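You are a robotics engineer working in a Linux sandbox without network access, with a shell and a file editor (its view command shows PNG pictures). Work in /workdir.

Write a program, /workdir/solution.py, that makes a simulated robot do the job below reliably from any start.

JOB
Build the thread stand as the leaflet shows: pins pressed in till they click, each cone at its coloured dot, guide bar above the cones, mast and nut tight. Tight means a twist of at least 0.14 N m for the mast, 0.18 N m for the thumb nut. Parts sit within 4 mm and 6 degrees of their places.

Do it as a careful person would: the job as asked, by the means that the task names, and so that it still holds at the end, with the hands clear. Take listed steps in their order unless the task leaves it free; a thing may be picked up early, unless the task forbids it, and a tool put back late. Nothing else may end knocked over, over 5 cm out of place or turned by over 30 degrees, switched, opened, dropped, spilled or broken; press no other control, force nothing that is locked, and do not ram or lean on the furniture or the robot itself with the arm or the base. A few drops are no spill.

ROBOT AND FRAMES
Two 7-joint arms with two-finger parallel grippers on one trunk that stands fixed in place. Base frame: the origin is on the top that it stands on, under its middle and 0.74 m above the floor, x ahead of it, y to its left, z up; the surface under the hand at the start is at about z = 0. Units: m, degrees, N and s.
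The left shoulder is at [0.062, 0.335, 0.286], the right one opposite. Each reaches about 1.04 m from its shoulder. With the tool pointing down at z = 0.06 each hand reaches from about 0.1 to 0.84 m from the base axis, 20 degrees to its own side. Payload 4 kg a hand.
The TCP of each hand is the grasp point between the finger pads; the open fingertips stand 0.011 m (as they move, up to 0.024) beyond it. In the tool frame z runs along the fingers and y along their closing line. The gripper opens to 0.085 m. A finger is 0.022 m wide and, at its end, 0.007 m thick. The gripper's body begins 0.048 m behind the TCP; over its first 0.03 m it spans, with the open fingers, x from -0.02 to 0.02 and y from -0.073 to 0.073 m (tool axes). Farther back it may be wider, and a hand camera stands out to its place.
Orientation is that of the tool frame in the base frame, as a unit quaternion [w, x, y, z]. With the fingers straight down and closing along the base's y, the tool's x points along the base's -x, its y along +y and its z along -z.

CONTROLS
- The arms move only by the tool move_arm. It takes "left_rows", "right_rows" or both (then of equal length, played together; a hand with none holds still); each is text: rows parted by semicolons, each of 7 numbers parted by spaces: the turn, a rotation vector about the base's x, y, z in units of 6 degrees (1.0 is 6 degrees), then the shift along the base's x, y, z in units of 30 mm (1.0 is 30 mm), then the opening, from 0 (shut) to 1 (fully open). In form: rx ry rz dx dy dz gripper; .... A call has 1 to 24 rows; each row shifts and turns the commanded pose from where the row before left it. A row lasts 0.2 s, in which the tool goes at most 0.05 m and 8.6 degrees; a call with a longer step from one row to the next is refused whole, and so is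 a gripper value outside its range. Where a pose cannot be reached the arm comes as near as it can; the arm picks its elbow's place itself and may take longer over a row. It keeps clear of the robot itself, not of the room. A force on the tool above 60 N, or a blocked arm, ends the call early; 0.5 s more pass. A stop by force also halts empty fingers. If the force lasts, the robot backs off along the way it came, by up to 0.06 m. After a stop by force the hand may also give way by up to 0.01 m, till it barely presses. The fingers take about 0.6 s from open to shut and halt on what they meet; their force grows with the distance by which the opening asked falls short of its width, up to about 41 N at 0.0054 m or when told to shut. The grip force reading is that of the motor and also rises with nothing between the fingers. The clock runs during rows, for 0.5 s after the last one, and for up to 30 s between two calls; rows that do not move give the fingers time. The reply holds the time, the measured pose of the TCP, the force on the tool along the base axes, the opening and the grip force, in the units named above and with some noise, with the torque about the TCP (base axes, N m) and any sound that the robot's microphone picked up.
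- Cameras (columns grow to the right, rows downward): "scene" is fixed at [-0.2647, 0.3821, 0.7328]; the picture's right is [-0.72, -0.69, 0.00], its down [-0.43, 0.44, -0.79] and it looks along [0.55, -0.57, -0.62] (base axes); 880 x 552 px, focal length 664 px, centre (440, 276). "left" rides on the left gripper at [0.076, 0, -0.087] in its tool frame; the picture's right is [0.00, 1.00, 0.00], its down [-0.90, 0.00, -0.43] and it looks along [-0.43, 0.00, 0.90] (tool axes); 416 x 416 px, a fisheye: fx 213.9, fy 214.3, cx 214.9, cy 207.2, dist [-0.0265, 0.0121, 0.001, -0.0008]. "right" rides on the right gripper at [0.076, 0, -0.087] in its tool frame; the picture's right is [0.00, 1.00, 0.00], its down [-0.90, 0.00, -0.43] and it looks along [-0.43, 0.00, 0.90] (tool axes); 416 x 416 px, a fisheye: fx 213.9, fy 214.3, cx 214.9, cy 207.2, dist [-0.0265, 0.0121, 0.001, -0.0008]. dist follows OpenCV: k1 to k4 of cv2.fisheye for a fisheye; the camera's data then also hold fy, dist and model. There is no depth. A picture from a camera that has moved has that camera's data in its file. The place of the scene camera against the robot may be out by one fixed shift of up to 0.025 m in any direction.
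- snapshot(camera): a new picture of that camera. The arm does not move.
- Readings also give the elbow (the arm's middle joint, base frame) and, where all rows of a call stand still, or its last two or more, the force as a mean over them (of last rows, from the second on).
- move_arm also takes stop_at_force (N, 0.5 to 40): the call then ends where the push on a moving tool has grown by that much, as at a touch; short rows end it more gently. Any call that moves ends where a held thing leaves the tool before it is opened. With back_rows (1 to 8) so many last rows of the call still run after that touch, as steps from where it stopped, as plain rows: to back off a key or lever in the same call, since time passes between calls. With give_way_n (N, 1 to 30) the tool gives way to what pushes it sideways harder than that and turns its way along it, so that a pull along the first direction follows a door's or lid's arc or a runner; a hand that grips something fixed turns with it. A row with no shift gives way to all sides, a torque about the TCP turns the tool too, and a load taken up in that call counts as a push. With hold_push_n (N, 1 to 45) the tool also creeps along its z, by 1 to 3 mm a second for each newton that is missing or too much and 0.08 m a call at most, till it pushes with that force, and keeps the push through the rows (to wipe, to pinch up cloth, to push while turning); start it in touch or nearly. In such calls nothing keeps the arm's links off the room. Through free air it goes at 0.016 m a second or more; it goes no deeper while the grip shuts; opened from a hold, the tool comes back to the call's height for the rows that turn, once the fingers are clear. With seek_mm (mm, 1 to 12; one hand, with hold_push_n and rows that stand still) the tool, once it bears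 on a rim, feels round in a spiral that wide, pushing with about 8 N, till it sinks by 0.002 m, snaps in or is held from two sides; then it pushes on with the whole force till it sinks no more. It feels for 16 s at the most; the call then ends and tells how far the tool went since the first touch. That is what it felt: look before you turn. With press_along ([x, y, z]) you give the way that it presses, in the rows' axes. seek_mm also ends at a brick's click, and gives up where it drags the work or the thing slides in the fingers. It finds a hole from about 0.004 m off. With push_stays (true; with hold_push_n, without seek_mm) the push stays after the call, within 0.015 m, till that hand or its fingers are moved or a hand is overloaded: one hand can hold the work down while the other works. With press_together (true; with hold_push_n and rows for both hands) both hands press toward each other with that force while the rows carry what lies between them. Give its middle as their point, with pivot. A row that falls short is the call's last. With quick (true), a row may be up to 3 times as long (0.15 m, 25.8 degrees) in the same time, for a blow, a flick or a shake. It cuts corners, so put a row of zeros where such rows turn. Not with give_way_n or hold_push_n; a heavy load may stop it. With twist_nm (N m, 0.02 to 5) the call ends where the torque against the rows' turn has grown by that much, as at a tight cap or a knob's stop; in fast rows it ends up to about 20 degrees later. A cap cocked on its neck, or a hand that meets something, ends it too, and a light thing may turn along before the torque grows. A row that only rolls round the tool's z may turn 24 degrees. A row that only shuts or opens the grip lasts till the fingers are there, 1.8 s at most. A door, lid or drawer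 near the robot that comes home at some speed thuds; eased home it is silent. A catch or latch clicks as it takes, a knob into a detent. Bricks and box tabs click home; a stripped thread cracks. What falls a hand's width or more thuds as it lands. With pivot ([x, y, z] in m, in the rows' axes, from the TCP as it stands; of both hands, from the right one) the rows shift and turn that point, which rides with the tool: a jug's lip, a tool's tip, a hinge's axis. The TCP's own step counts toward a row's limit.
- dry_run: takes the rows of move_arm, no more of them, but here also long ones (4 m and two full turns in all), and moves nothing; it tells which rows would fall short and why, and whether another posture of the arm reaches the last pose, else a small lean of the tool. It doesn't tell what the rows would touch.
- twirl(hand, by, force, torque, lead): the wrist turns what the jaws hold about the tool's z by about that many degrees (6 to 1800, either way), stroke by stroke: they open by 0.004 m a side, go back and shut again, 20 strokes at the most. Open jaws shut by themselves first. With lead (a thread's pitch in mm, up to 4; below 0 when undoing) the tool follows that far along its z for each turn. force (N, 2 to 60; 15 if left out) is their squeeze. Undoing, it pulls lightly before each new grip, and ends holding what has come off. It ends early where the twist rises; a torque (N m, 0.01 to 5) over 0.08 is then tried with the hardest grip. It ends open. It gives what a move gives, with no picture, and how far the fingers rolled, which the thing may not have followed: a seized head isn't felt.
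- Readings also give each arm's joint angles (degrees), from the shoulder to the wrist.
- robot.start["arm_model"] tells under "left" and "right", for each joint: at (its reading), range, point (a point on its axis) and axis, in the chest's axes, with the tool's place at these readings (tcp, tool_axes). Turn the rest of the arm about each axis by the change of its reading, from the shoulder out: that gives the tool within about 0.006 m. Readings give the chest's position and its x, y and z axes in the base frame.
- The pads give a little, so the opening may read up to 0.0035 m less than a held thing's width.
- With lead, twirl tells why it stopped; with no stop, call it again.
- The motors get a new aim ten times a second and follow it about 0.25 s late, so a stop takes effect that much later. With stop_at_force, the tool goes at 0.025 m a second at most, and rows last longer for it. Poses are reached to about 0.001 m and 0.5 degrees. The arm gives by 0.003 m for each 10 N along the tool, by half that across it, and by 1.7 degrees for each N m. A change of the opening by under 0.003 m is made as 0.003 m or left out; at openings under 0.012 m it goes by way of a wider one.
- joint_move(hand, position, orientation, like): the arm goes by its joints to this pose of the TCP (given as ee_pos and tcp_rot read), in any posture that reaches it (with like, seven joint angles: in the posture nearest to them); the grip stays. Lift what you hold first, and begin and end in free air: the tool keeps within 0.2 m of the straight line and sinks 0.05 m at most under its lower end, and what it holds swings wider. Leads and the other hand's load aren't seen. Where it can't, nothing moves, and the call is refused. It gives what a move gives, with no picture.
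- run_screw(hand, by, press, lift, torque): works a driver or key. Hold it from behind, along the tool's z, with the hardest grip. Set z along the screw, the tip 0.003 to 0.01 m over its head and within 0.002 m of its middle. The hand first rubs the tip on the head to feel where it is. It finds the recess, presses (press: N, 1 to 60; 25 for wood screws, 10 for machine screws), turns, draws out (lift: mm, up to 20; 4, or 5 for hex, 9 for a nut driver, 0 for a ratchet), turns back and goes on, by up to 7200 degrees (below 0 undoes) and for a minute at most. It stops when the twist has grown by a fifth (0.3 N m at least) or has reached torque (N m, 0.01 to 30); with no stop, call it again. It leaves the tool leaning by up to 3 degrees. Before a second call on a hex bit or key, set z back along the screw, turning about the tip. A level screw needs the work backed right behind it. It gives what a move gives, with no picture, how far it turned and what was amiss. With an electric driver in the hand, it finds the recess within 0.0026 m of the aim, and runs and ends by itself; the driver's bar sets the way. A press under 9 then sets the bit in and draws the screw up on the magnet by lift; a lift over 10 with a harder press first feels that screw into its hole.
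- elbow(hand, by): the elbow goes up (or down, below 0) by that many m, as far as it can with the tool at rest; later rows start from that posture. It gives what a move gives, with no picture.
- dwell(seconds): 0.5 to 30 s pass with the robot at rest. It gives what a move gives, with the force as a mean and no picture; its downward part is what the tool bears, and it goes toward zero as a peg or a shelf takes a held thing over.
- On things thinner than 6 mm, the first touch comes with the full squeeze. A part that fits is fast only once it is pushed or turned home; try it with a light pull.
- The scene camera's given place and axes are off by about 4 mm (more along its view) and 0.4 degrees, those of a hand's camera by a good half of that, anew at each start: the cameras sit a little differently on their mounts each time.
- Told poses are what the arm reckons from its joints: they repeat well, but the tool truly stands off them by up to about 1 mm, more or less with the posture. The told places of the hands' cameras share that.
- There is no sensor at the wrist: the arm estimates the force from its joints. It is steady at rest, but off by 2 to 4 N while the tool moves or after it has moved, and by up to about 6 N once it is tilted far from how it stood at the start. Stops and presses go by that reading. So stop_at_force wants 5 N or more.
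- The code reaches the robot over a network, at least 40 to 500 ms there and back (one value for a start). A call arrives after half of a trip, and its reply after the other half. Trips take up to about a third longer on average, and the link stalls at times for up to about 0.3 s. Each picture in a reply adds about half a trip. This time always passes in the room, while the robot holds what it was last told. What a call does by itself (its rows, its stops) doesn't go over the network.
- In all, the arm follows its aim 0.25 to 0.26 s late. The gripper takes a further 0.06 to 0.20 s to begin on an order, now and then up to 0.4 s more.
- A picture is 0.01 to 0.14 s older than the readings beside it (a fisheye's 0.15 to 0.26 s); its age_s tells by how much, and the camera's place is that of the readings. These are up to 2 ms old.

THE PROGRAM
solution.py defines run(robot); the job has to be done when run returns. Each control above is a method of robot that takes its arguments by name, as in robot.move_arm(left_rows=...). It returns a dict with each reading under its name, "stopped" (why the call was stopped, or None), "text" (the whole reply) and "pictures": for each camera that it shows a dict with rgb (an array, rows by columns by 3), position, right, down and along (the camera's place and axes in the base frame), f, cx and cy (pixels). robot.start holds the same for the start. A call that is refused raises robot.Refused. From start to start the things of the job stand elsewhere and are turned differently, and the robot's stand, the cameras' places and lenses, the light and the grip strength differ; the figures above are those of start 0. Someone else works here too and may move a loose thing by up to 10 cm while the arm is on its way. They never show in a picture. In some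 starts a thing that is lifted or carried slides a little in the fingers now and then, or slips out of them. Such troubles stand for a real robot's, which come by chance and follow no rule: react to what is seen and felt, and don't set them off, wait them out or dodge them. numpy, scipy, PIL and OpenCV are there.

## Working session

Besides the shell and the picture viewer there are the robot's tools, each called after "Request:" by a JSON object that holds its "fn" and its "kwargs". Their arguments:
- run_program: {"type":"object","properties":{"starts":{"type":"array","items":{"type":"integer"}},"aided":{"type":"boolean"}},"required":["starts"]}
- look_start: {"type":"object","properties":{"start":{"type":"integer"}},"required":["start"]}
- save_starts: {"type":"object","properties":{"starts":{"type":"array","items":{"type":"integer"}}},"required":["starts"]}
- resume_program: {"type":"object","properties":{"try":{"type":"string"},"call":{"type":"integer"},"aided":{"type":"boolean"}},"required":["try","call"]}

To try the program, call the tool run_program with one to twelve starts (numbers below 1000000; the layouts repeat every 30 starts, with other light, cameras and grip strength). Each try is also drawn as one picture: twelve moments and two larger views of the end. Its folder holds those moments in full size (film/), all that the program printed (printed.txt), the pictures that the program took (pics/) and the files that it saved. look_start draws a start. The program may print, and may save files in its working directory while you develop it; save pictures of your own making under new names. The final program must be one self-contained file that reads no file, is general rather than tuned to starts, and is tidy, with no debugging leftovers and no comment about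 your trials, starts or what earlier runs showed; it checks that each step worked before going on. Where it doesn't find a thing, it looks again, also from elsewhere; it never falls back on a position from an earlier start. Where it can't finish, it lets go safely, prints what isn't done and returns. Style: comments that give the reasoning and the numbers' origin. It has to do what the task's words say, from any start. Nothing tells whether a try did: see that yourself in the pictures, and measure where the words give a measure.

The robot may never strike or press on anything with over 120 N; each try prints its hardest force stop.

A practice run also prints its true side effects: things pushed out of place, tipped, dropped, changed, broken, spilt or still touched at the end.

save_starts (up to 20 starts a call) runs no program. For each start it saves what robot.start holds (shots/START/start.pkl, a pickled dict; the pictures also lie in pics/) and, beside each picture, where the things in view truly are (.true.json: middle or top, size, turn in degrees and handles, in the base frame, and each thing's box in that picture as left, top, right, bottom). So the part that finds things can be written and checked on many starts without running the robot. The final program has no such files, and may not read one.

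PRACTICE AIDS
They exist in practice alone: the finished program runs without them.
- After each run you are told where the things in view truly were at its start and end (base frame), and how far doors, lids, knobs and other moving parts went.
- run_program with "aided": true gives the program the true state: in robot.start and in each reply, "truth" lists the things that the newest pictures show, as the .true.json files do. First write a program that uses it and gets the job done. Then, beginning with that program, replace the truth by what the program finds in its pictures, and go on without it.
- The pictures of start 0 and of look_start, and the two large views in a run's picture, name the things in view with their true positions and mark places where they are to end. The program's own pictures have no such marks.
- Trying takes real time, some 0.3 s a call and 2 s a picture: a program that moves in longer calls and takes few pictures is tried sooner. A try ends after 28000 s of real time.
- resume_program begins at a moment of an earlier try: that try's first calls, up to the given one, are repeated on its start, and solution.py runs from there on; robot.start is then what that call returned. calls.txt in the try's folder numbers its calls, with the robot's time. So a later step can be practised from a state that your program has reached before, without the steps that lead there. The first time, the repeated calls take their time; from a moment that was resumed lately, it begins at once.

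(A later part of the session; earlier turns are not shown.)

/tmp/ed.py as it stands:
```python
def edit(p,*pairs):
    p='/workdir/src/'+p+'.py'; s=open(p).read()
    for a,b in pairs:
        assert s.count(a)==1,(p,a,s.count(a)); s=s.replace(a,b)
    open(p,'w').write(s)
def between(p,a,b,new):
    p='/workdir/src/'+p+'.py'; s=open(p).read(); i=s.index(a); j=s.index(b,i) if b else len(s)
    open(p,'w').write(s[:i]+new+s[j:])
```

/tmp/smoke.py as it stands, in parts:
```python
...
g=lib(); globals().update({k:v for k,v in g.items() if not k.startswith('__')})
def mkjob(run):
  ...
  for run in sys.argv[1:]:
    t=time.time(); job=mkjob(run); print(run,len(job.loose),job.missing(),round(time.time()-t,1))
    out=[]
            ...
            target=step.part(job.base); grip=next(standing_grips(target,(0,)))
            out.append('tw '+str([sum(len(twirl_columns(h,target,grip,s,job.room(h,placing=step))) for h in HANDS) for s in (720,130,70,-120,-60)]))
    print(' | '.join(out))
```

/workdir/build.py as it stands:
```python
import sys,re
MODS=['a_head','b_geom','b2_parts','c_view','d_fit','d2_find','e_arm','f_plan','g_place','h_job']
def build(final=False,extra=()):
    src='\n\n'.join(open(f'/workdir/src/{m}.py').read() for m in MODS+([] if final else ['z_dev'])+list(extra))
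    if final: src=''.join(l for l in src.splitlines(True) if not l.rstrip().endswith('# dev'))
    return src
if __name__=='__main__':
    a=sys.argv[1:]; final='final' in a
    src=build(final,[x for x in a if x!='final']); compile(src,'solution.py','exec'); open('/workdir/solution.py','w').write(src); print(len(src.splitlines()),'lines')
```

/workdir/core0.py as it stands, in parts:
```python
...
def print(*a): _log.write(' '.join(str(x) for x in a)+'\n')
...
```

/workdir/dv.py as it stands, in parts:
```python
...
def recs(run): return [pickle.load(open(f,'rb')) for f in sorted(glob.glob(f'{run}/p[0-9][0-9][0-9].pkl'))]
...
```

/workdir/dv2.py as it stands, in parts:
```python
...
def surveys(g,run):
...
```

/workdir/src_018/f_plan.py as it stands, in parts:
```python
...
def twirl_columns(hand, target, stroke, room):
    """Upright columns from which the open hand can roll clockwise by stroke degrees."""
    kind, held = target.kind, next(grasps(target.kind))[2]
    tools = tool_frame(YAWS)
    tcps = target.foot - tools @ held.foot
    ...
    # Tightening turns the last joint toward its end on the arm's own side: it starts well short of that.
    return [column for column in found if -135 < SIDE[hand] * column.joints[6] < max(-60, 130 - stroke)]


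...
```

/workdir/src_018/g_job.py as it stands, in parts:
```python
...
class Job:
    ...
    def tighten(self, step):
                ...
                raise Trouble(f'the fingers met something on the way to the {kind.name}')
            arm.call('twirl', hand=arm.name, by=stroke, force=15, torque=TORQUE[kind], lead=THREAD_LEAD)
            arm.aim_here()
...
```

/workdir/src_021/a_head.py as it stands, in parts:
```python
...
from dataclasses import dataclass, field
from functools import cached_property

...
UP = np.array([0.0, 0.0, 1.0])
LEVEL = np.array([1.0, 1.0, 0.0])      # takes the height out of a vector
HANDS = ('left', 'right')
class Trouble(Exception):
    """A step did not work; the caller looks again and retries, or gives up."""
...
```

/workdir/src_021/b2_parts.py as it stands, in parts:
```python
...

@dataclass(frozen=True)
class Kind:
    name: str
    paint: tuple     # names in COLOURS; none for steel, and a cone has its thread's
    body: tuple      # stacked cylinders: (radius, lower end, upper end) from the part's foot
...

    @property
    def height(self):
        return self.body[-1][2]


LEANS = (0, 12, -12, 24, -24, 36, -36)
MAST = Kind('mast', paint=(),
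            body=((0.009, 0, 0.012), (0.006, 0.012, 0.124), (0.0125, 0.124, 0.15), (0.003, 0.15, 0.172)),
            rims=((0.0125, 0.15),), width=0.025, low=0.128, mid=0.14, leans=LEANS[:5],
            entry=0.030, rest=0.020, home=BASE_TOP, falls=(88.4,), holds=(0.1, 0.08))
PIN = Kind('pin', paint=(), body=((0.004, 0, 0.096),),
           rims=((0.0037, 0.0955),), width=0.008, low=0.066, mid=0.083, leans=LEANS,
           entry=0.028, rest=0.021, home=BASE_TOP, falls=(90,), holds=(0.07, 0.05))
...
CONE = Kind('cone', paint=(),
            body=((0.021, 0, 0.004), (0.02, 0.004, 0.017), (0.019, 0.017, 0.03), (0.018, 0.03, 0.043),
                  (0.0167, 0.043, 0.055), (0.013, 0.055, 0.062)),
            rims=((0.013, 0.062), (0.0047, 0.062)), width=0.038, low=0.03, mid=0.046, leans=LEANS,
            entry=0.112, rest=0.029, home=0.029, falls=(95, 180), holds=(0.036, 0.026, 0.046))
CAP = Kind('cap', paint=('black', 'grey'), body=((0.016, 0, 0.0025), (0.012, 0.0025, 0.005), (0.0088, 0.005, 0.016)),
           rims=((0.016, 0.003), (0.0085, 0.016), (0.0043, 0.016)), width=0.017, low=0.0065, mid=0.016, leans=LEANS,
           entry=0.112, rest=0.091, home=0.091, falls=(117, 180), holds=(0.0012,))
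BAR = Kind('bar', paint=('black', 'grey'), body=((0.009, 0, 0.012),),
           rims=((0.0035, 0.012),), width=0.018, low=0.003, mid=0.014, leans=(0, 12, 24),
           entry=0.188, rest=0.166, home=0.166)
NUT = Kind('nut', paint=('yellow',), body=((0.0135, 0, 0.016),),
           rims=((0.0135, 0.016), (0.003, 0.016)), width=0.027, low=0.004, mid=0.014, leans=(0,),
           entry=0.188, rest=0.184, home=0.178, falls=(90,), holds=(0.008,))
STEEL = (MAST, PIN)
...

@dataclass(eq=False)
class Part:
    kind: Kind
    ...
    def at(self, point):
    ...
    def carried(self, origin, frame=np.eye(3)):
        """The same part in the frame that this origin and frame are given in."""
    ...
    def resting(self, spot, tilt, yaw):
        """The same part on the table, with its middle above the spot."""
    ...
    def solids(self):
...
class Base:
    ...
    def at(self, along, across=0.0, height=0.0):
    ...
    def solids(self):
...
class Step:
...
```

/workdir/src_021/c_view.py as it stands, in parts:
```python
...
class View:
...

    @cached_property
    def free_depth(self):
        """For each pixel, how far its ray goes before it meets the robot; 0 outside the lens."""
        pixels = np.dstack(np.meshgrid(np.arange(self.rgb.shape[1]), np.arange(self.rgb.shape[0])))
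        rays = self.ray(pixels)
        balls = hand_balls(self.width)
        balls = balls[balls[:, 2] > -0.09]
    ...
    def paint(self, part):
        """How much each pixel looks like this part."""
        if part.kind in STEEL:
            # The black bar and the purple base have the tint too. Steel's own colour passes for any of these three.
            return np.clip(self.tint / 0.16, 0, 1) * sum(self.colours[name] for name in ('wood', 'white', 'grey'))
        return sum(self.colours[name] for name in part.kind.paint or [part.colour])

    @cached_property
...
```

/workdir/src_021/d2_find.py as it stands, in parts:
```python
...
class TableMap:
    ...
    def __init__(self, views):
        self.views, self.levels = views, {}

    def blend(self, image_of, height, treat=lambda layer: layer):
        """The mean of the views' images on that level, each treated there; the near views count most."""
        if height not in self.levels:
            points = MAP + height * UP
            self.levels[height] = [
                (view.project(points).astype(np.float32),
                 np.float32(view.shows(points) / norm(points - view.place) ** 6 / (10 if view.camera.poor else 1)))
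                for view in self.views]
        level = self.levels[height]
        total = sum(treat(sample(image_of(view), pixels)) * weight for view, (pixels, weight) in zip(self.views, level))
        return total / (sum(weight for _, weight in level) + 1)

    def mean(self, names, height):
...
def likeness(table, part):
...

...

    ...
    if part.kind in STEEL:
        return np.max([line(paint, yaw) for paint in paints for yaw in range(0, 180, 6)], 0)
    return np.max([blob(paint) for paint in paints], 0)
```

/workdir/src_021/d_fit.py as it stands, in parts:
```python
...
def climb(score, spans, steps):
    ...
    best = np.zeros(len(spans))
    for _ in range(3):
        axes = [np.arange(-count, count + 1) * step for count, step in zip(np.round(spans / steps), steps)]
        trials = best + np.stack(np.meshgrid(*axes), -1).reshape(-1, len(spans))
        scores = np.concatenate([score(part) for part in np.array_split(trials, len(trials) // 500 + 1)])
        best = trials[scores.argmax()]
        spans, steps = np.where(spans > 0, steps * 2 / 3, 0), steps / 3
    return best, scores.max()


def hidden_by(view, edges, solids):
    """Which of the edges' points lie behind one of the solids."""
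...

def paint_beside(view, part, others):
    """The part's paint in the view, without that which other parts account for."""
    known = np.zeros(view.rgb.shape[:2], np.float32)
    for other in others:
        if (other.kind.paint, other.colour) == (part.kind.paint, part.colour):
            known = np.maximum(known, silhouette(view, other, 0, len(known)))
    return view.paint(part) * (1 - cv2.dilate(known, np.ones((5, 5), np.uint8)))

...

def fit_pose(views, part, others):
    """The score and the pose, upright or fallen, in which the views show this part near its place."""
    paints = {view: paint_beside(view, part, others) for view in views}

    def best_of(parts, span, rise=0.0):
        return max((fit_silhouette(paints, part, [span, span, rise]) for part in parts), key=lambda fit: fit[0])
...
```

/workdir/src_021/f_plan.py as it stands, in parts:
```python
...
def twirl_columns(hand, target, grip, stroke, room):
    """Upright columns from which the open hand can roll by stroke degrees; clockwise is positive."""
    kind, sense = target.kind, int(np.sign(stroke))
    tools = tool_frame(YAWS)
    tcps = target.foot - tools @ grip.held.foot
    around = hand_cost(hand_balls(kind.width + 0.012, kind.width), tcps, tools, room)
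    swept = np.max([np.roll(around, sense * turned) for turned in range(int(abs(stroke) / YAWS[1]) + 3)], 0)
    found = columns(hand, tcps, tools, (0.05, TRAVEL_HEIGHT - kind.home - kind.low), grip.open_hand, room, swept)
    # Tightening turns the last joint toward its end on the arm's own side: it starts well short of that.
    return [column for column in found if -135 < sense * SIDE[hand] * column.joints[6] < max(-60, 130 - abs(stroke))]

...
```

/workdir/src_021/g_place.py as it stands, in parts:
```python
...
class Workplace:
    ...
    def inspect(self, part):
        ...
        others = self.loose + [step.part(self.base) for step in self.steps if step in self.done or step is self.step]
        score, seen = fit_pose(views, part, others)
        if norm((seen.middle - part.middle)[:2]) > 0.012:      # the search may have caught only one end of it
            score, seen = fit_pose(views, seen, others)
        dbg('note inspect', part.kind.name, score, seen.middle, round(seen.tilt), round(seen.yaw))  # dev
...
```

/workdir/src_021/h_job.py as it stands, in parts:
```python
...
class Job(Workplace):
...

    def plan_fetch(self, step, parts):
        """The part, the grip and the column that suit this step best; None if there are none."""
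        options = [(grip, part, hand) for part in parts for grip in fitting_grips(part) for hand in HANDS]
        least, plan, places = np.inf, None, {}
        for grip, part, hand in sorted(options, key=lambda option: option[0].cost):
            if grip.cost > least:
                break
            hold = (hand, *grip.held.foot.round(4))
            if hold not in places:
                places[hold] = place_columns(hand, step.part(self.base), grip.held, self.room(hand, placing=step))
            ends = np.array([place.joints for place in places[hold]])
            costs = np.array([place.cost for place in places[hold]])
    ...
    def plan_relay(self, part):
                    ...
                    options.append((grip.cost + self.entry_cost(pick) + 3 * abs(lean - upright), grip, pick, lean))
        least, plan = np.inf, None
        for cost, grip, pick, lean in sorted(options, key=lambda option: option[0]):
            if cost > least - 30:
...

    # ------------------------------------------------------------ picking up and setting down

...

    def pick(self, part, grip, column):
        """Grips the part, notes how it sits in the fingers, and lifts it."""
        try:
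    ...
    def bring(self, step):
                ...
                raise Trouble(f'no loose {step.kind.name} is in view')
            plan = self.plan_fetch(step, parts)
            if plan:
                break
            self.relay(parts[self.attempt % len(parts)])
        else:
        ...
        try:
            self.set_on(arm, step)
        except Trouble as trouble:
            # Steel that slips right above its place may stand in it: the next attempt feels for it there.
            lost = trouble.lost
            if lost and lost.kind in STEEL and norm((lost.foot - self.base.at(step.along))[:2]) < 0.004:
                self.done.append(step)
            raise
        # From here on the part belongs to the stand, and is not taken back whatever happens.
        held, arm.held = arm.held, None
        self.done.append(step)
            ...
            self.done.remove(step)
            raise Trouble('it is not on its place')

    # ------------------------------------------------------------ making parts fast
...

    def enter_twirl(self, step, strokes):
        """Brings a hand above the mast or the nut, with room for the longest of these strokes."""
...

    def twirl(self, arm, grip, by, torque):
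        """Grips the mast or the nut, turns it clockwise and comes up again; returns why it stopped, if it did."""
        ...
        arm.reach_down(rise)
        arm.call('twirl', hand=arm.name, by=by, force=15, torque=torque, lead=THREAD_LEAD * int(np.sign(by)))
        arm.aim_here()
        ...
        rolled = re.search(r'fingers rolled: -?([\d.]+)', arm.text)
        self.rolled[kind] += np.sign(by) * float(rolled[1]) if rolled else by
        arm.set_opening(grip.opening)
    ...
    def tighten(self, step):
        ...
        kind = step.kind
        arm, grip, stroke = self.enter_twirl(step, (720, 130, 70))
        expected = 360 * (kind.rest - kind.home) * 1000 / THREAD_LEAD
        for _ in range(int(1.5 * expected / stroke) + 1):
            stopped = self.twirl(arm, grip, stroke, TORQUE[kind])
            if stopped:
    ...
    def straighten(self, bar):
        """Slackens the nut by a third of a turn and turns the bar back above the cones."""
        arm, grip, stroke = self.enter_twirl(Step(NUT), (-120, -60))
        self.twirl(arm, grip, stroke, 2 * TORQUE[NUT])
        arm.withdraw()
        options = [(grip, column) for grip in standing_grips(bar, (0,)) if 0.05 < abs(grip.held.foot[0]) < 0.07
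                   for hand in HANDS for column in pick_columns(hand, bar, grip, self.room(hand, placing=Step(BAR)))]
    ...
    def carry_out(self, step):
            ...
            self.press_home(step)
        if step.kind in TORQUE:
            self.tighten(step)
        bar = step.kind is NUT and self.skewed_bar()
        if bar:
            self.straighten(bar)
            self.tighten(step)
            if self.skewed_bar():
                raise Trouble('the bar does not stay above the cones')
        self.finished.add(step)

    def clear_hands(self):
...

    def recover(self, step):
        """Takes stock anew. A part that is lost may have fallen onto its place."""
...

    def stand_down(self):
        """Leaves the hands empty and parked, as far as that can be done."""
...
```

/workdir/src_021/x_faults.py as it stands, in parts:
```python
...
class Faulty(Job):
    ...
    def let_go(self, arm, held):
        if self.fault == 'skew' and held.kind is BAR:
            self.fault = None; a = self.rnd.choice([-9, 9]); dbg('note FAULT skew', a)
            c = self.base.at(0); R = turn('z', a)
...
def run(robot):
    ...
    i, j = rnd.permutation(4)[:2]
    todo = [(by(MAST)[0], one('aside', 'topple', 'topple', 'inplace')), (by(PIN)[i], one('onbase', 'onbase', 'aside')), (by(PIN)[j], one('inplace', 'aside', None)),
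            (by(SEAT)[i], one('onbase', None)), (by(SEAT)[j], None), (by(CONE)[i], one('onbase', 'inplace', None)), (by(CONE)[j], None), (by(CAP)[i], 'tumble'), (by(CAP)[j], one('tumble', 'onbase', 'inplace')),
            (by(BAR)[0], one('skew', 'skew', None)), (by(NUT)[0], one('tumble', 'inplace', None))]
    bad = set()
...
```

```bash
cd /workdir && cat > /tmp/e1.py <<'EOF'
import sys; sys.path.insert(0,'/tmp')
from ed import *
# ---- memory
edit('d2_find',
("""        self.views, self.levels = views, {}
""","""        self.views, self.height, self.level = views, None, []
"""),
("""        if height not in self.levels:
            points = MAP + height * UP
            self.levels[height] = [
                (view.project(points).astype(np.float32),
                 np.float32(view.shows(points) / norm(points - view.place) ** 6 / (10 if view.camera.poor else 1)))
                for view in self.views]
        level = self.levels[height]
        total = sum(treat(sample(image_of(view), pixels)) * weight for view, (pixels, weight) in zip(self.views, level))
        return total / (sum(weight for _, weight in level) + 1)
""","""        if height != self.height:
            points = MAP + height * UP
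            self.height, self.level = height, []
            for view in self.views:
                weight = view.shows(points) / norm(points - view.place) ** 6 / (10 if view.camera.poor else 1)
                self.level.append((view, np.float32(view.project(points)), np.float32(weight)))
        total = sum(treat(sample(image_of(view), pixels)) * weight for view, pixels, weight in self.level)
        return total / (sum(weight for *_, weight in self.level) + 1)
"""),
("""        return np.max([line(paint, yaw) for paint in paints for yaw in range(0, 180, 6)], 0)
    return np.max([blob(paint) for paint in paints], 0)
""","""        return reduce(np.maximum, (line(paint, yaw) for paint in paints for yaw in range(0, 180, 6)))
    return np.maximum(*map(blob, paints))
"""))
edit('a_head',("from functools import cached_property","from functools import cached_property, reduce"))
# ---- paint by shared name, leaflet masked
edit('b2_parts',
("""    paint: tuple     # names in COLOURS; none for steel, and a cone has its thread's""",
 """    paint: tuple     # names in COLOURS; a cone has its thread's"""),
("MAST = Kind('mast', paint=(),","MAST = Kind('mast', paint=STEEL_PAINT,"),
("PIN = Kind('pin', paint=(),","PIN = Kind('pin', paint=STEEL_PAINT,"),
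("LEANS = (0, 12, -12, 24, -24, 36, -36)\n","LEANS = (0, 12, -12, 24, -24, 36, -36)\nSTEEL_PAINT = ('wood', 'white', 'grey')      # it passes for any of these; its tint tells more\n"),
("""    @property
    def middle(self):
        return self.at(UP * self.kind.height / 2)
""","""    @property
    def paint(self):
        return self.kind.paint or (self.colour,)

    @property
    def middle(self):
        return self.at(UP * self.kind.height / 2)
"""))
edit('c_view',
("""        if part.kind in STEEL:
            # The black bar and the purple base have the tint too. Steel's own colour passes for any of these three.
            return np.clip(self.tint / 0.16, 0, 1) * sum(self.colours[name] for name in ('wood', 'white', 'grey'))
        return sum(self.colours[name] for name in part.kind.paint or [part.colour])
""","""        paint = sum(self.colours[name] for name in part.paint)
        return paint * np.clip(self.tint / 0.16, 0, 1) if part.kind in STEEL else paint
"""),
("""    @cached_property
    def free_depth(self):
        \"\"\"For each pixel, how far its ray goes before it meets the robot; 0 outside the lens.\"\"\"
        pixels = np.dstack(np.meshgrid(np.arange(self.rgb.shape[1]), np.arange(self.rgb.shape[0])))
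        rays = self.ray(pixels)
""","""    @property
    def pixels(self):
        return np.dstack(np.meshgrid(np.arange(self.rgb.shape[1]), np.arange(self.rgb.shape[0])))

    @cached_property
    def free_depth(self):
        \"\"\"For each pixel, how far its ray goes before it meets the robot; 0 outside the lens.\"\"\"
        pixels = self.pixels
        rays = self.ray(pixels)
"""))
edit('d_fit',
("""def paint_beside(view, part, others):
    \"\"\"The part's paint in the view, without that which other parts account for.\"\"\"
    known = np.zeros(view.rgb.shape[:2], np.float32)
    for other in others:
        if (other.kind.paint, other.colour) == (part.kind.paint, part.colour):
""","""def paint_beside(view, part, others, leaflet):
    \"\"\"The part's paint in the view, without that which the leaflet and other parts account for.\"\"\"
    rays = view.ray(view.pixels)
    on_table = view.place - view.place[2] * rays / np.minimum(rays[..., 2:], -0.01)
    known = np.float32(under_leaflet(leaflet).distance(on_table) < 0)
    for other in others:
        if other.paint == part.paint:
"""),
("""def fit_pose(views, part, others):
    \"\"\"The score and the pose, upright or fallen, in which the views show this part near its place.\"\"\"
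    paints = {view: paint_beside(view, part, others) for view in views}

""","""def fit_pose(paints, part):
    \"\"\"The score and the pose, upright or fallen, in which each view's paint shows this part near its place.\"\"\"
"""))
edit('g_place',
("""        score, seen = fit_pose(views, part, others)
""","""        paints = {view: paint_beside(view, part, others, self.leaflet) for view in views}
        score, seen = fit_pose(paints, part)
"""),
("fit_pose(views, seen, others)","fit_pose(paints, seen)"))
# ---- relay of lying steel
between('h_job',"""        least, plan = np.inf, None
        for cost, grip, pick, lean in sorted(options""","""    # ------------------------------------------------------------ picking up""",
"""        costs = {}
        for cost, grip, pick, lean in sorted(options, key=lambda option: option[0]):
            if cost > min(costs.values(), default=np.inf) - 30:
                break
            costs.update({(grip, pick, put): cost + put.cost + swing_cost(pick.joints, put.joints)
                          for put in rest_columns(pick.hand, grip, lean, spots, rooms[pick.hand])})
        plans = sorted(costs, key=costs.get)
        if part.kind in STEEL and part.kind is self.step.kind:
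            # It stays lying. Of some 40 of the easier ways to lay it, the one from which it is fetched best.
            laid = {}
            for grip, pick, put in plans[:len(plans) // 2 + 1:len(plans) // 80 + 1]:
                load = grip.held.carried(put.top, put.tool)
                laid[part.resting(load.middle, part.tilt, load.yaw)] = grip, pick, put
            fetch = self.plan_fetch(self.step, laid)
            plans = [laid[fetch[0]]] if fetch else []
        if plans: plan = plans[0]; dbg('note relay', part.kind.name, round(costs[plan]), plan[1].hand, 'lean', plan[0].lean, round(np.degrees(np.arcsin(plan[2].tool[2, 0]))), 'upright', round(upright_lean(plan[0].held)), 'to', plan[2].top)  # dev
        return plans[0] if plans else None

""")
edit('f_plan',("@dataclass\nclass Grip:","@dataclass(eq=False)\nclass Grip:"),("@dataclass\nclass Column:","@dataclass(eq=False)\nclass Column:"),
("""    \"\"\"Upright columns from which the open hand can roll by stroke degrees; clockwise is positive.\"\"\"
    kind, sense = target.kind, int(np.sign(stroke))
    tools = tool_frame(YAWS)
""","""    \"\"\"Upright columns from which the open hand can roll clockwise by stroke degrees.\"\"\"
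    kind, tools = target.kind, tool_frame(YAWS)
"""),
("np.roll(around, sense * turned) for turned in range(int(abs(stroke) / YAWS[1]) + 3)","np.roll(around, turned) for turned in range(int(stroke / YAWS[1]) + 3)"),
("-135 < sense * SIDE[hand] * column.joints[6] < max(-60, 130 - abs(stroke))","-135 < SIDE[hand] * column.joints[6] < max(-60, 130 - stroke)"))
# ---- strays first; lost above its place
edit('h_job',
("""            plan = self.plan_fetch(step, parts)
            if plan:
                break
""","""            # One that has fallen onto the base would be in the way of the others.
            parts = [part for part in parts if self.base.solids()[0].distance(part.middle * LEVEL) < 0.01] or parts
            plan = self.plan_fetch(step, parts)
            if plan:
                break
"""),
("""        try:
            self.set_on(arm, step)
        except Trouble as trouble:
            # Steel that slips right above its place may stand in it: the next attempt feels for it there.
            lost = trouble.lost
            if lost and lost.kind in STEEL and norm((lost.foot - self.base.at(step.along))[:2]) < 0.004:
                self.done.append(step)
            raise
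""","""        self.set_on(arm, step)
"""),
("""            raise Trouble('it is not on its place')
""","""            raise Trouble('it is not on its place', step.part(self.base))
"""))
between('h_job',"    def recover(self, step):","    def stand_down(self):",
"""    def recover(self, step, lost):
        \"\"\"Takes stock anew, unless the part that was just lost has fallen onto its place.\"\"\"
        above = lost and lost.kind is step.kind and norm((lost.foot - self.base.at(step.along))[:2]) < 0.004
        # Upright steel hardly shows: it counts as there, till the fingers have felt for it.
        if above and step not in self.done and (step.kind in STEEL or self.is_on(step)):
            self.done.append(step)
            return
        self.resurvey()
        if (step not in self.done and step.kind not in STEEL and self.missing()[step.kind, step.colour]
                and self.is_on(step)):
            self.done.append(step)

    def persist(self, step=None):
        \"\"\"Carries out a step, or with none gets the bearings; after a failure it looks and tries again.\"\"\"
        self.step, self.lost, lost = step, None, None
        for self.attempt in range(ATTEMPTS):
            try:
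                if self.attempt:
                    self.clear_hands()
                if step is None:
                    return self.get_bearings()
                if self.attempt:
                    self.recover(step, lost)
                return self.carry_out(step)
            except self.failures as failure:
                dbg('TROUBLE', failure)  # dev
                lost = getattr(failure, 'lost', None)
                self.lost = lost or self.lost
                print(f'{step or "survey"}: {failure}')
                for arm in self.arms.values(): arm.robot.tag = 'trouble'; arm.parked or dev_snap(arm)  # dev
        raise Trouble(f'the {step or "survey"} failed {ATTEMPTS} times')

""")
# ---- the bar
between('h_job',"    def enter_twirl(self","    def twirl(self",
"""    def enter_twirl(self, step):
        \"\"\"Brings a hand above the mast or the nut, with room for as long a stroke as can be.\"\"\"
        target = step.part(self.base)
        grip = next(standing_grips(target, (0,)))
        for stroke in (720, 130, 70):
            found = [column for hand in HANDS for column in
                     twirl_columns(hand, target, grip, stroke, self.room(hand, placing=step))]
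            if found:
                break
        dbg('twirl', stroke, len(found))  # dev
        return self.enter(self.nearest(found), grip.opening), grip, stroke

""")
edit('h_job',
("def twirl(self, arm, grip, by, torque):","def twirl(self, arm, grip, by):"),
("torque=torque, lead=THREAD_LEAD * int(np.sign(by)))","torque=TORQUE[kind], lead=THREAD_LEAD)"),
("np.sign(by) * float(rolled[1]) if rolled else by","float(rolled[1]) if rolled else by"),
("self.enter_twirl(step, (720, 130, 70))","self.enter_twirl(step)"),
("self.twirl(arm, grip, stroke, TORQUE[kind])","self.twirl(arm, grip, stroke)"),
("""        \"\"\"The bar as it lies, if the nut has dragged it round too far; else None.\"\"\"""",
 """        \"\"\"The bar as it lies, if it is turned too far out of line with the cones; else None.\"\"\""""),
("""        \"\"\"Slackens the nut by a third of a turn and turns the bar back above the cones.\"\"\"
        arm, grip, stroke = self.enter_twirl(Step(NUT), (-120, -60))
        self.twirl(arm, grip, stroke, 2 * TORQUE[NUT])
        arm.withdraw()
""","""        \"\"\"Turns the bar back above the cones. Held 60 mm out, it takes some 5 N under a tight nut.\"\"\"
"""),
("""        if step.kind in TORQUE:
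            self.tighten(step)
        bar = step.kind is NUT and self.skewed_bar()
        if bar:
            self.straighten(bar)
            self.tighten(step)
            if self.skewed_bar():
                raise Trouble('the bar does not stay above the cones')
        self.finished.add(step)
""","""        for _ in range(3):
            if step.kind in TORQUE:
                self.tighten(step)
            bar = step.kind in (BAR, NUT) and self.skewed_bar()
            if not bar:
                self.finished.add(step)
                return
            self.straighten(bar)
        raise Trouble('the bar does not stay above the cones')
"""))
EOF
python3 /tmp/e1.py && python3 build.py && cat dv2.py | head -60; cat st.py
```

```text
2339 lines
import pickle,numpy as np,cv2,glob,re
import dv
from mont import mont
def lib():
    import build
    g={'dbg':lambda *a:None,'note':lambda *a:None,'_quiet':[True]}
    exec(compile('\n\n'.join(open(f'/workdir/src/{m}.py').read() for m in build.MODS),'lib','exec'),g); return g
def load(g,run,pat='.'):
    "yields (k, view, ctx) with calibrated cameras"
    out=[]
    for k,r in enumerate(dv.recs('/workdir/runs/'+run)):
        if not re.search(pat,r['tag']): continue
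        c=pickle.loads(r['ctx']); h=r['hand']; cam=g['Camera'](); cam.mount=c['mount'][h]; cam.wood=c['wood'][h]
        v=dv.view(g,r,cam); v.k=k; v.run=run; v.call=r['call']
        K={n.lower():g[n] for n in 'MAST PIN SEAT CONE CAP BAR NUT'.split()}
        P=lambda p:p and g['Part'](K[p[0]],p[1],p[2],p[3])
        v.base=c['base'] and g['Base'](*c['base']); v.done=[g['Step'](K[s[0]],s[1],s[2]) for s in c['done']]
        v.loose=[P(p) for p in c['loose']]; v.held=P(c['held'][h]); v.leaflet=c['leaflet']; v.kind=K.get(r['tag'].split()[-1]); v.ctx=c
        out.append(v)
    return out
def runs(pat): return sorted(x.split('/')[-1] for x in glob.glob('/workdir/runs/'+pat))
def patch(v,px,half,size=240,marks=(),img=None):
    sc=size/(2*half); M=np.array([[sc,0,size/2-sc*px[0]],[0,sc,size/2-sc*px[1]]])
    im=cv2.warpAffine(v.rgb if img is None else img,M,(size,size),flags=cv2.INTER_CUBIC)
    if img is None: im=np.clip(im*(210/max(np.percentile(im,97),1)),0,255).astype(np.uint8)
    for pts,col in marks:
        for p in np.reshape(pts,(-1,2)): cv2.circle(im,tuple(np.round((M[:,:2]@p+M[:,2])*8).astype(int)),7,col,-1,cv2.LINE_AA,3)
    return im
def surveys(g,run):
    "groups of survey views, with the cameras' final calibration; .base/.done/.leaflet as the program then had them"
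    R=dv.recs('/workdir/runs/'+run); last=pickle.loads(R[-1]['ctx']); V=load(g,run,'^survey'); out=[]
    cams={}
    for h in ('left','right'):
        cams[h]=g['Camera'](); cams[h].mount=last['mount'][h]; cams[h].wood=last['wood'][h]
    for v in V:
        v.camera=cams[v.hand]; v.set_mount(v.camera.mount)
        if out and out[-1][-1].k==v.k-1 and not (out[-1][-1].hand=='left' and v.hand=='right'): out[-1].append(v)
        else: out.append([v])
    for S in out:
        nxt=[r for r in R[S[-1].k+1:] if not r['tag'].startswith(('cal','survey'))]
        c=pickle.loads(nxt[0]['ctx']) if nxt else last
        S[0].base=g['Base'](*c['base']); S[0].leaflet=c['leaflet']
    return out
def true_pins(run):
    t=dv.truth(int(run.split('start')[1]))['spool pin'][0]; c=np.array(t['centre']); a=np.radians(t['yaw']); d=np.array([-np.sin(a),np.cos(a),0]); d=d*-np.sign(d[1])
    return np.array([[c[0],c[1],0]+.05*i*d for i in range(4)])
import sys,re,glob,collections,numpy as np
# st.py GLOB : anomalies per run + score statistics
S=collections.defaultdict(list)
num=r'-?\d+\.?\d*(?:e-?\+?\d+)?'
for d in sorted(glob.glob('runs/'+sys.argv[1]),key=lambda x:int(x.split('start')[1])):
    out=[];step='';n='';pic='';tag='';touch=[]
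    def flush():
        if len(touch)>1: out.append(f'{step}: {len(touch)} touches '+' '.join(f'{t:.0f}' if t>100 else f'{t:.1f}' for t in (touch if len(touch)<7 else touch[:3]+touch[-2:])))
        if touch: S['touches '+step.split(' at')[0].split()[-1]].append(len(touch))
        touch.clear()
    for l in open(d+'/log.txt'):
        l=l.rstrip(); m=re.match(r'  #(\d+)',l)
        if m:
            n=m[1]; q=re.search(r'snap (p\d+) \w+ (.*) real',l)
            if q: pic,tag=q[1],q[2]
            if 'REFUSED' in l: S['refused'].append(1)
            if 'stop=' in l and 'stop=None' not in l and not re.search('force on the tool changed|rose to the torque|left the tool|too hard',l): out.append(f'#{n} '+l.split('stop=')[-1][:80])
            continue
        w=l.split(); v=[float(x) for x in re.findall(num,l)]
        if not w: continue
        if w[0]=='=====': flush(); step=' '.join(w[1:]).replace(' at socket',' at')
        elif w[0]=='touch': touch.append(v[2])
        elif w[0] in('hover','done'): S[w[0]+' '+w[1]].append(v[0]); S[w[0]+' off '+w[1]].append(np.hypot(v[1],v[2]))
        elif w[0]=='width': S['width '+w[1]].append(v[0])
        elif w[0]=='base' and w[1]=='fit':
            S['base '+tag].append(v[0])
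            if np.hypot(v[1],v[2])+2*abs(v[3])>2.8: out.append(f'{step}: {pic} {tag} base jump {np.round(v,2)}')
        elif w[0] in('TROUBLE','early','slide','note'): flush() if w[0]=='TROUBLE' else 0; out.append(f'{step}: #{n} {pic} {l}')
        elif w[0]=='rolled': S['rolled '+w[1]].append(v[0]); out.append(l) if 'rose' not in l else 0
        elif w[0]=='click' and w[1]!='True': out.append(f'{step}: no click')
        elif w[0]=='press': S['press force'].append(abs(v[3]))
        elif 'Error' in l: out.append(l)
    flush(); print(d[5:],'\n   '.join(['']+out))
if '-s' in sys.argv:
    for k in sorted(S): print(f'{k:18s} n={len(S[k]):3d}',np.round(np.percentile(S[k],[0,10,50,90,100]),2))
```

```bash
cd /workdir && sed -i 's/        t=time.time()$/        t=time.time(); job.step=step/; s/(720,130,70,-120,-60)/(720,130,70)/' /tmp/smoke.py && cat > /tmp/t26.py <<'EOF'
import sys,time,resource; sys.path.insert(0,'/tmp')
from smoke import *
rss=lambda:resource.getrusage(resource.RUSAGE_SELF).ru_maxrss//1024
print('start',rss())
run='021_start80'
dv.recs('runs/'+run); print('recs',rss())
g['Workplace'].inspect=lambda s,p:print('inspect',p.kind.name,p.middle)
t=time.time(); job=mkjob(run); print('stock',rss(),time.time()-t)
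S=surveys(g,run)[1]; job.lost=[p for p in job.loose if p.kind is MAST][0]; job.loose.remove(job.lost)
t=time.time(); job.take_stock(S); print('stock2',rss(),time.time()-t)
g['dbg']=lambda *a: print(*a) if a[0].startswith(('note','plan')) else 0
job.step=job.steps[0]
job.loose=[p for p in job.loose if p.kind is not MAST]+[Part(CONE,np.array([.368,-.4922,0]),colour='red'),Part(CONE,np.array([.4424,-.6047,0]),colour='red')]
for c,yaw in (([.3981,-.4897,0],-111),([.18,.42,0],144)):
    m=Part(MAST,np.zeros(3)).resting(np.array(c),88.4,yaw); job.loose.append(m)
    t=time.time(); print('fetch',job.plan_fetch(job.step,[m]) is not None,time.time()-t)
    t=time.time(); job.plan_relay(m); print('relay',rss(),time.time()-t); job.loose.remove(m)
EOF
python3 /tmp/t26.py
```

```text
start 100
recs 267
stock 448 9.088583946228027
inspect mast [ 0.46082672 -0.34603817  0.098     ]
inspect mast [ 0.4   -0.482  0.086]
inspect mast [ 0.424 -0.416  0.086]
inspect mast [ 0.382 -0.538  0.086]
inspect cone [ 0.376 -0.49   0.031]
inspect cone [ 0.346 -0.496  0.031]
inspect cone [ 0.36  -0.464  0.031]
inspect cone [ 0.44  -0.596  0.031]
inspect cone [ 0.47  -0.602  0.031]
inspect cone [ 0.41  -0.602  0.031]
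stock2 548 17.502736806869507
fetch False 4.294967412948608
plan 50.46391314077789 right 4.17960761381824 [0.11045166 0.47052982 0.00903284] 40 -48
note relay mast 472 left lean 60 60 upright 148 to [0.20262284 0.40356355 0.24394848]
relay 548 14.519030332565308
fetch False 4.139639139175415
plan 51.495654229623256 left 7.82928089924841 [0.09603353 0.25       0.00903284] -40 48
note relay mast 376 right lean 40 40 upright 128 to [0.18166396 0.25       0.21560258]
relay 548 14.403756856918335
```

```bash
cd /workdir && cat > /tmp/e2.py <<'EOF'
import sys; sys.path.insert(0,'/tmp')
from ed import *
edit('x_faults',
("""    def pick(self, part, grip, column):
""","""    def plan_fetch(self, step, parts):
        if isinstance(parts, list): parts = [p for p in parts if p.fallen] or parts
        return super().plan_fetch(step, parts)
    def relay(self, wanted):
        return super().relay(next((p for p in self.loose if p.fallen and (p.kind, p.colour) == (wanted.kind, wanted.colour)), wanted))
    blind = False
    def skewed_bar(self):
        if self.blind and self.step.kind is BAR: return None
        return super().skewed_bar()
    def pick(self, part, grip, column):
"""),
("""        if self.fault == 'skew' and held.kind is BAR:
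""","""        if self.fault in ('skew', 'skew2') and held.kind is BAR:
            self.blind = self.fault == 'skew2'; dbg('note FAULT', self.fault)
"""),
("one('aside', 'topple', 'topple', 'inplace')","one('topple', 'inplace', None, None)"),
("one('onbase', 'onbase', 'aside')), (by(PIN)[j], one('inplace', 'aside', None))","one('onbase', None)), (by(PIN)[j], one('inplace', None, None))"),
("(by(CONE)[i], one('onbase', 'inplace', None))","(by(CONE)[i], one('topple', 'inplace', None))"),
("(by(CAP)[j], one('tumble', 'onbase', 'inplace'))","(by(CAP)[j], one(None, 'onbase', 'inplace'))"),
("one('skew', 'skew', None)), (by(NUT)[0], one('tumble', 'inplace', None))","one('skew', 'skew2', 'skew2')), (by(NUT)[0], one('tumble', 'inplace', 'topple'))"))
EOF
python3 /tmp/e2.py && python3 build.py x_faults && python3 /tmp/smoke.py 020_start62
```

```text
2420 lines
020_start62 19 Counter() 9.5
mast r l0 c0 0.9s | tw [274, 494, 714] | pin l l0 c1 2.7s | pin l l0 c2 2.6s | pin l l0 c4 1.2s | pin r l0 c6 1.4s | seat r l36 c8 4.6s | seat r l43 c5 4.0s | seat l l36 c20 2.9s | seat r l36 c28 1.9s | cone l l12 c8 2.5s | cone r l12 c1 2.8s | cone l l24 c7 2.5s | cone l l12 c8 4.0s | cap l l0 c4 4.9s | cap l l0 c4 3.9s | cap l l0 c7 3.9s | cap r l-24 c7 2.6s | bar r l0 c4 0.3s | nut l l0 c13 0.5s | tw [276, 496, 716]
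```

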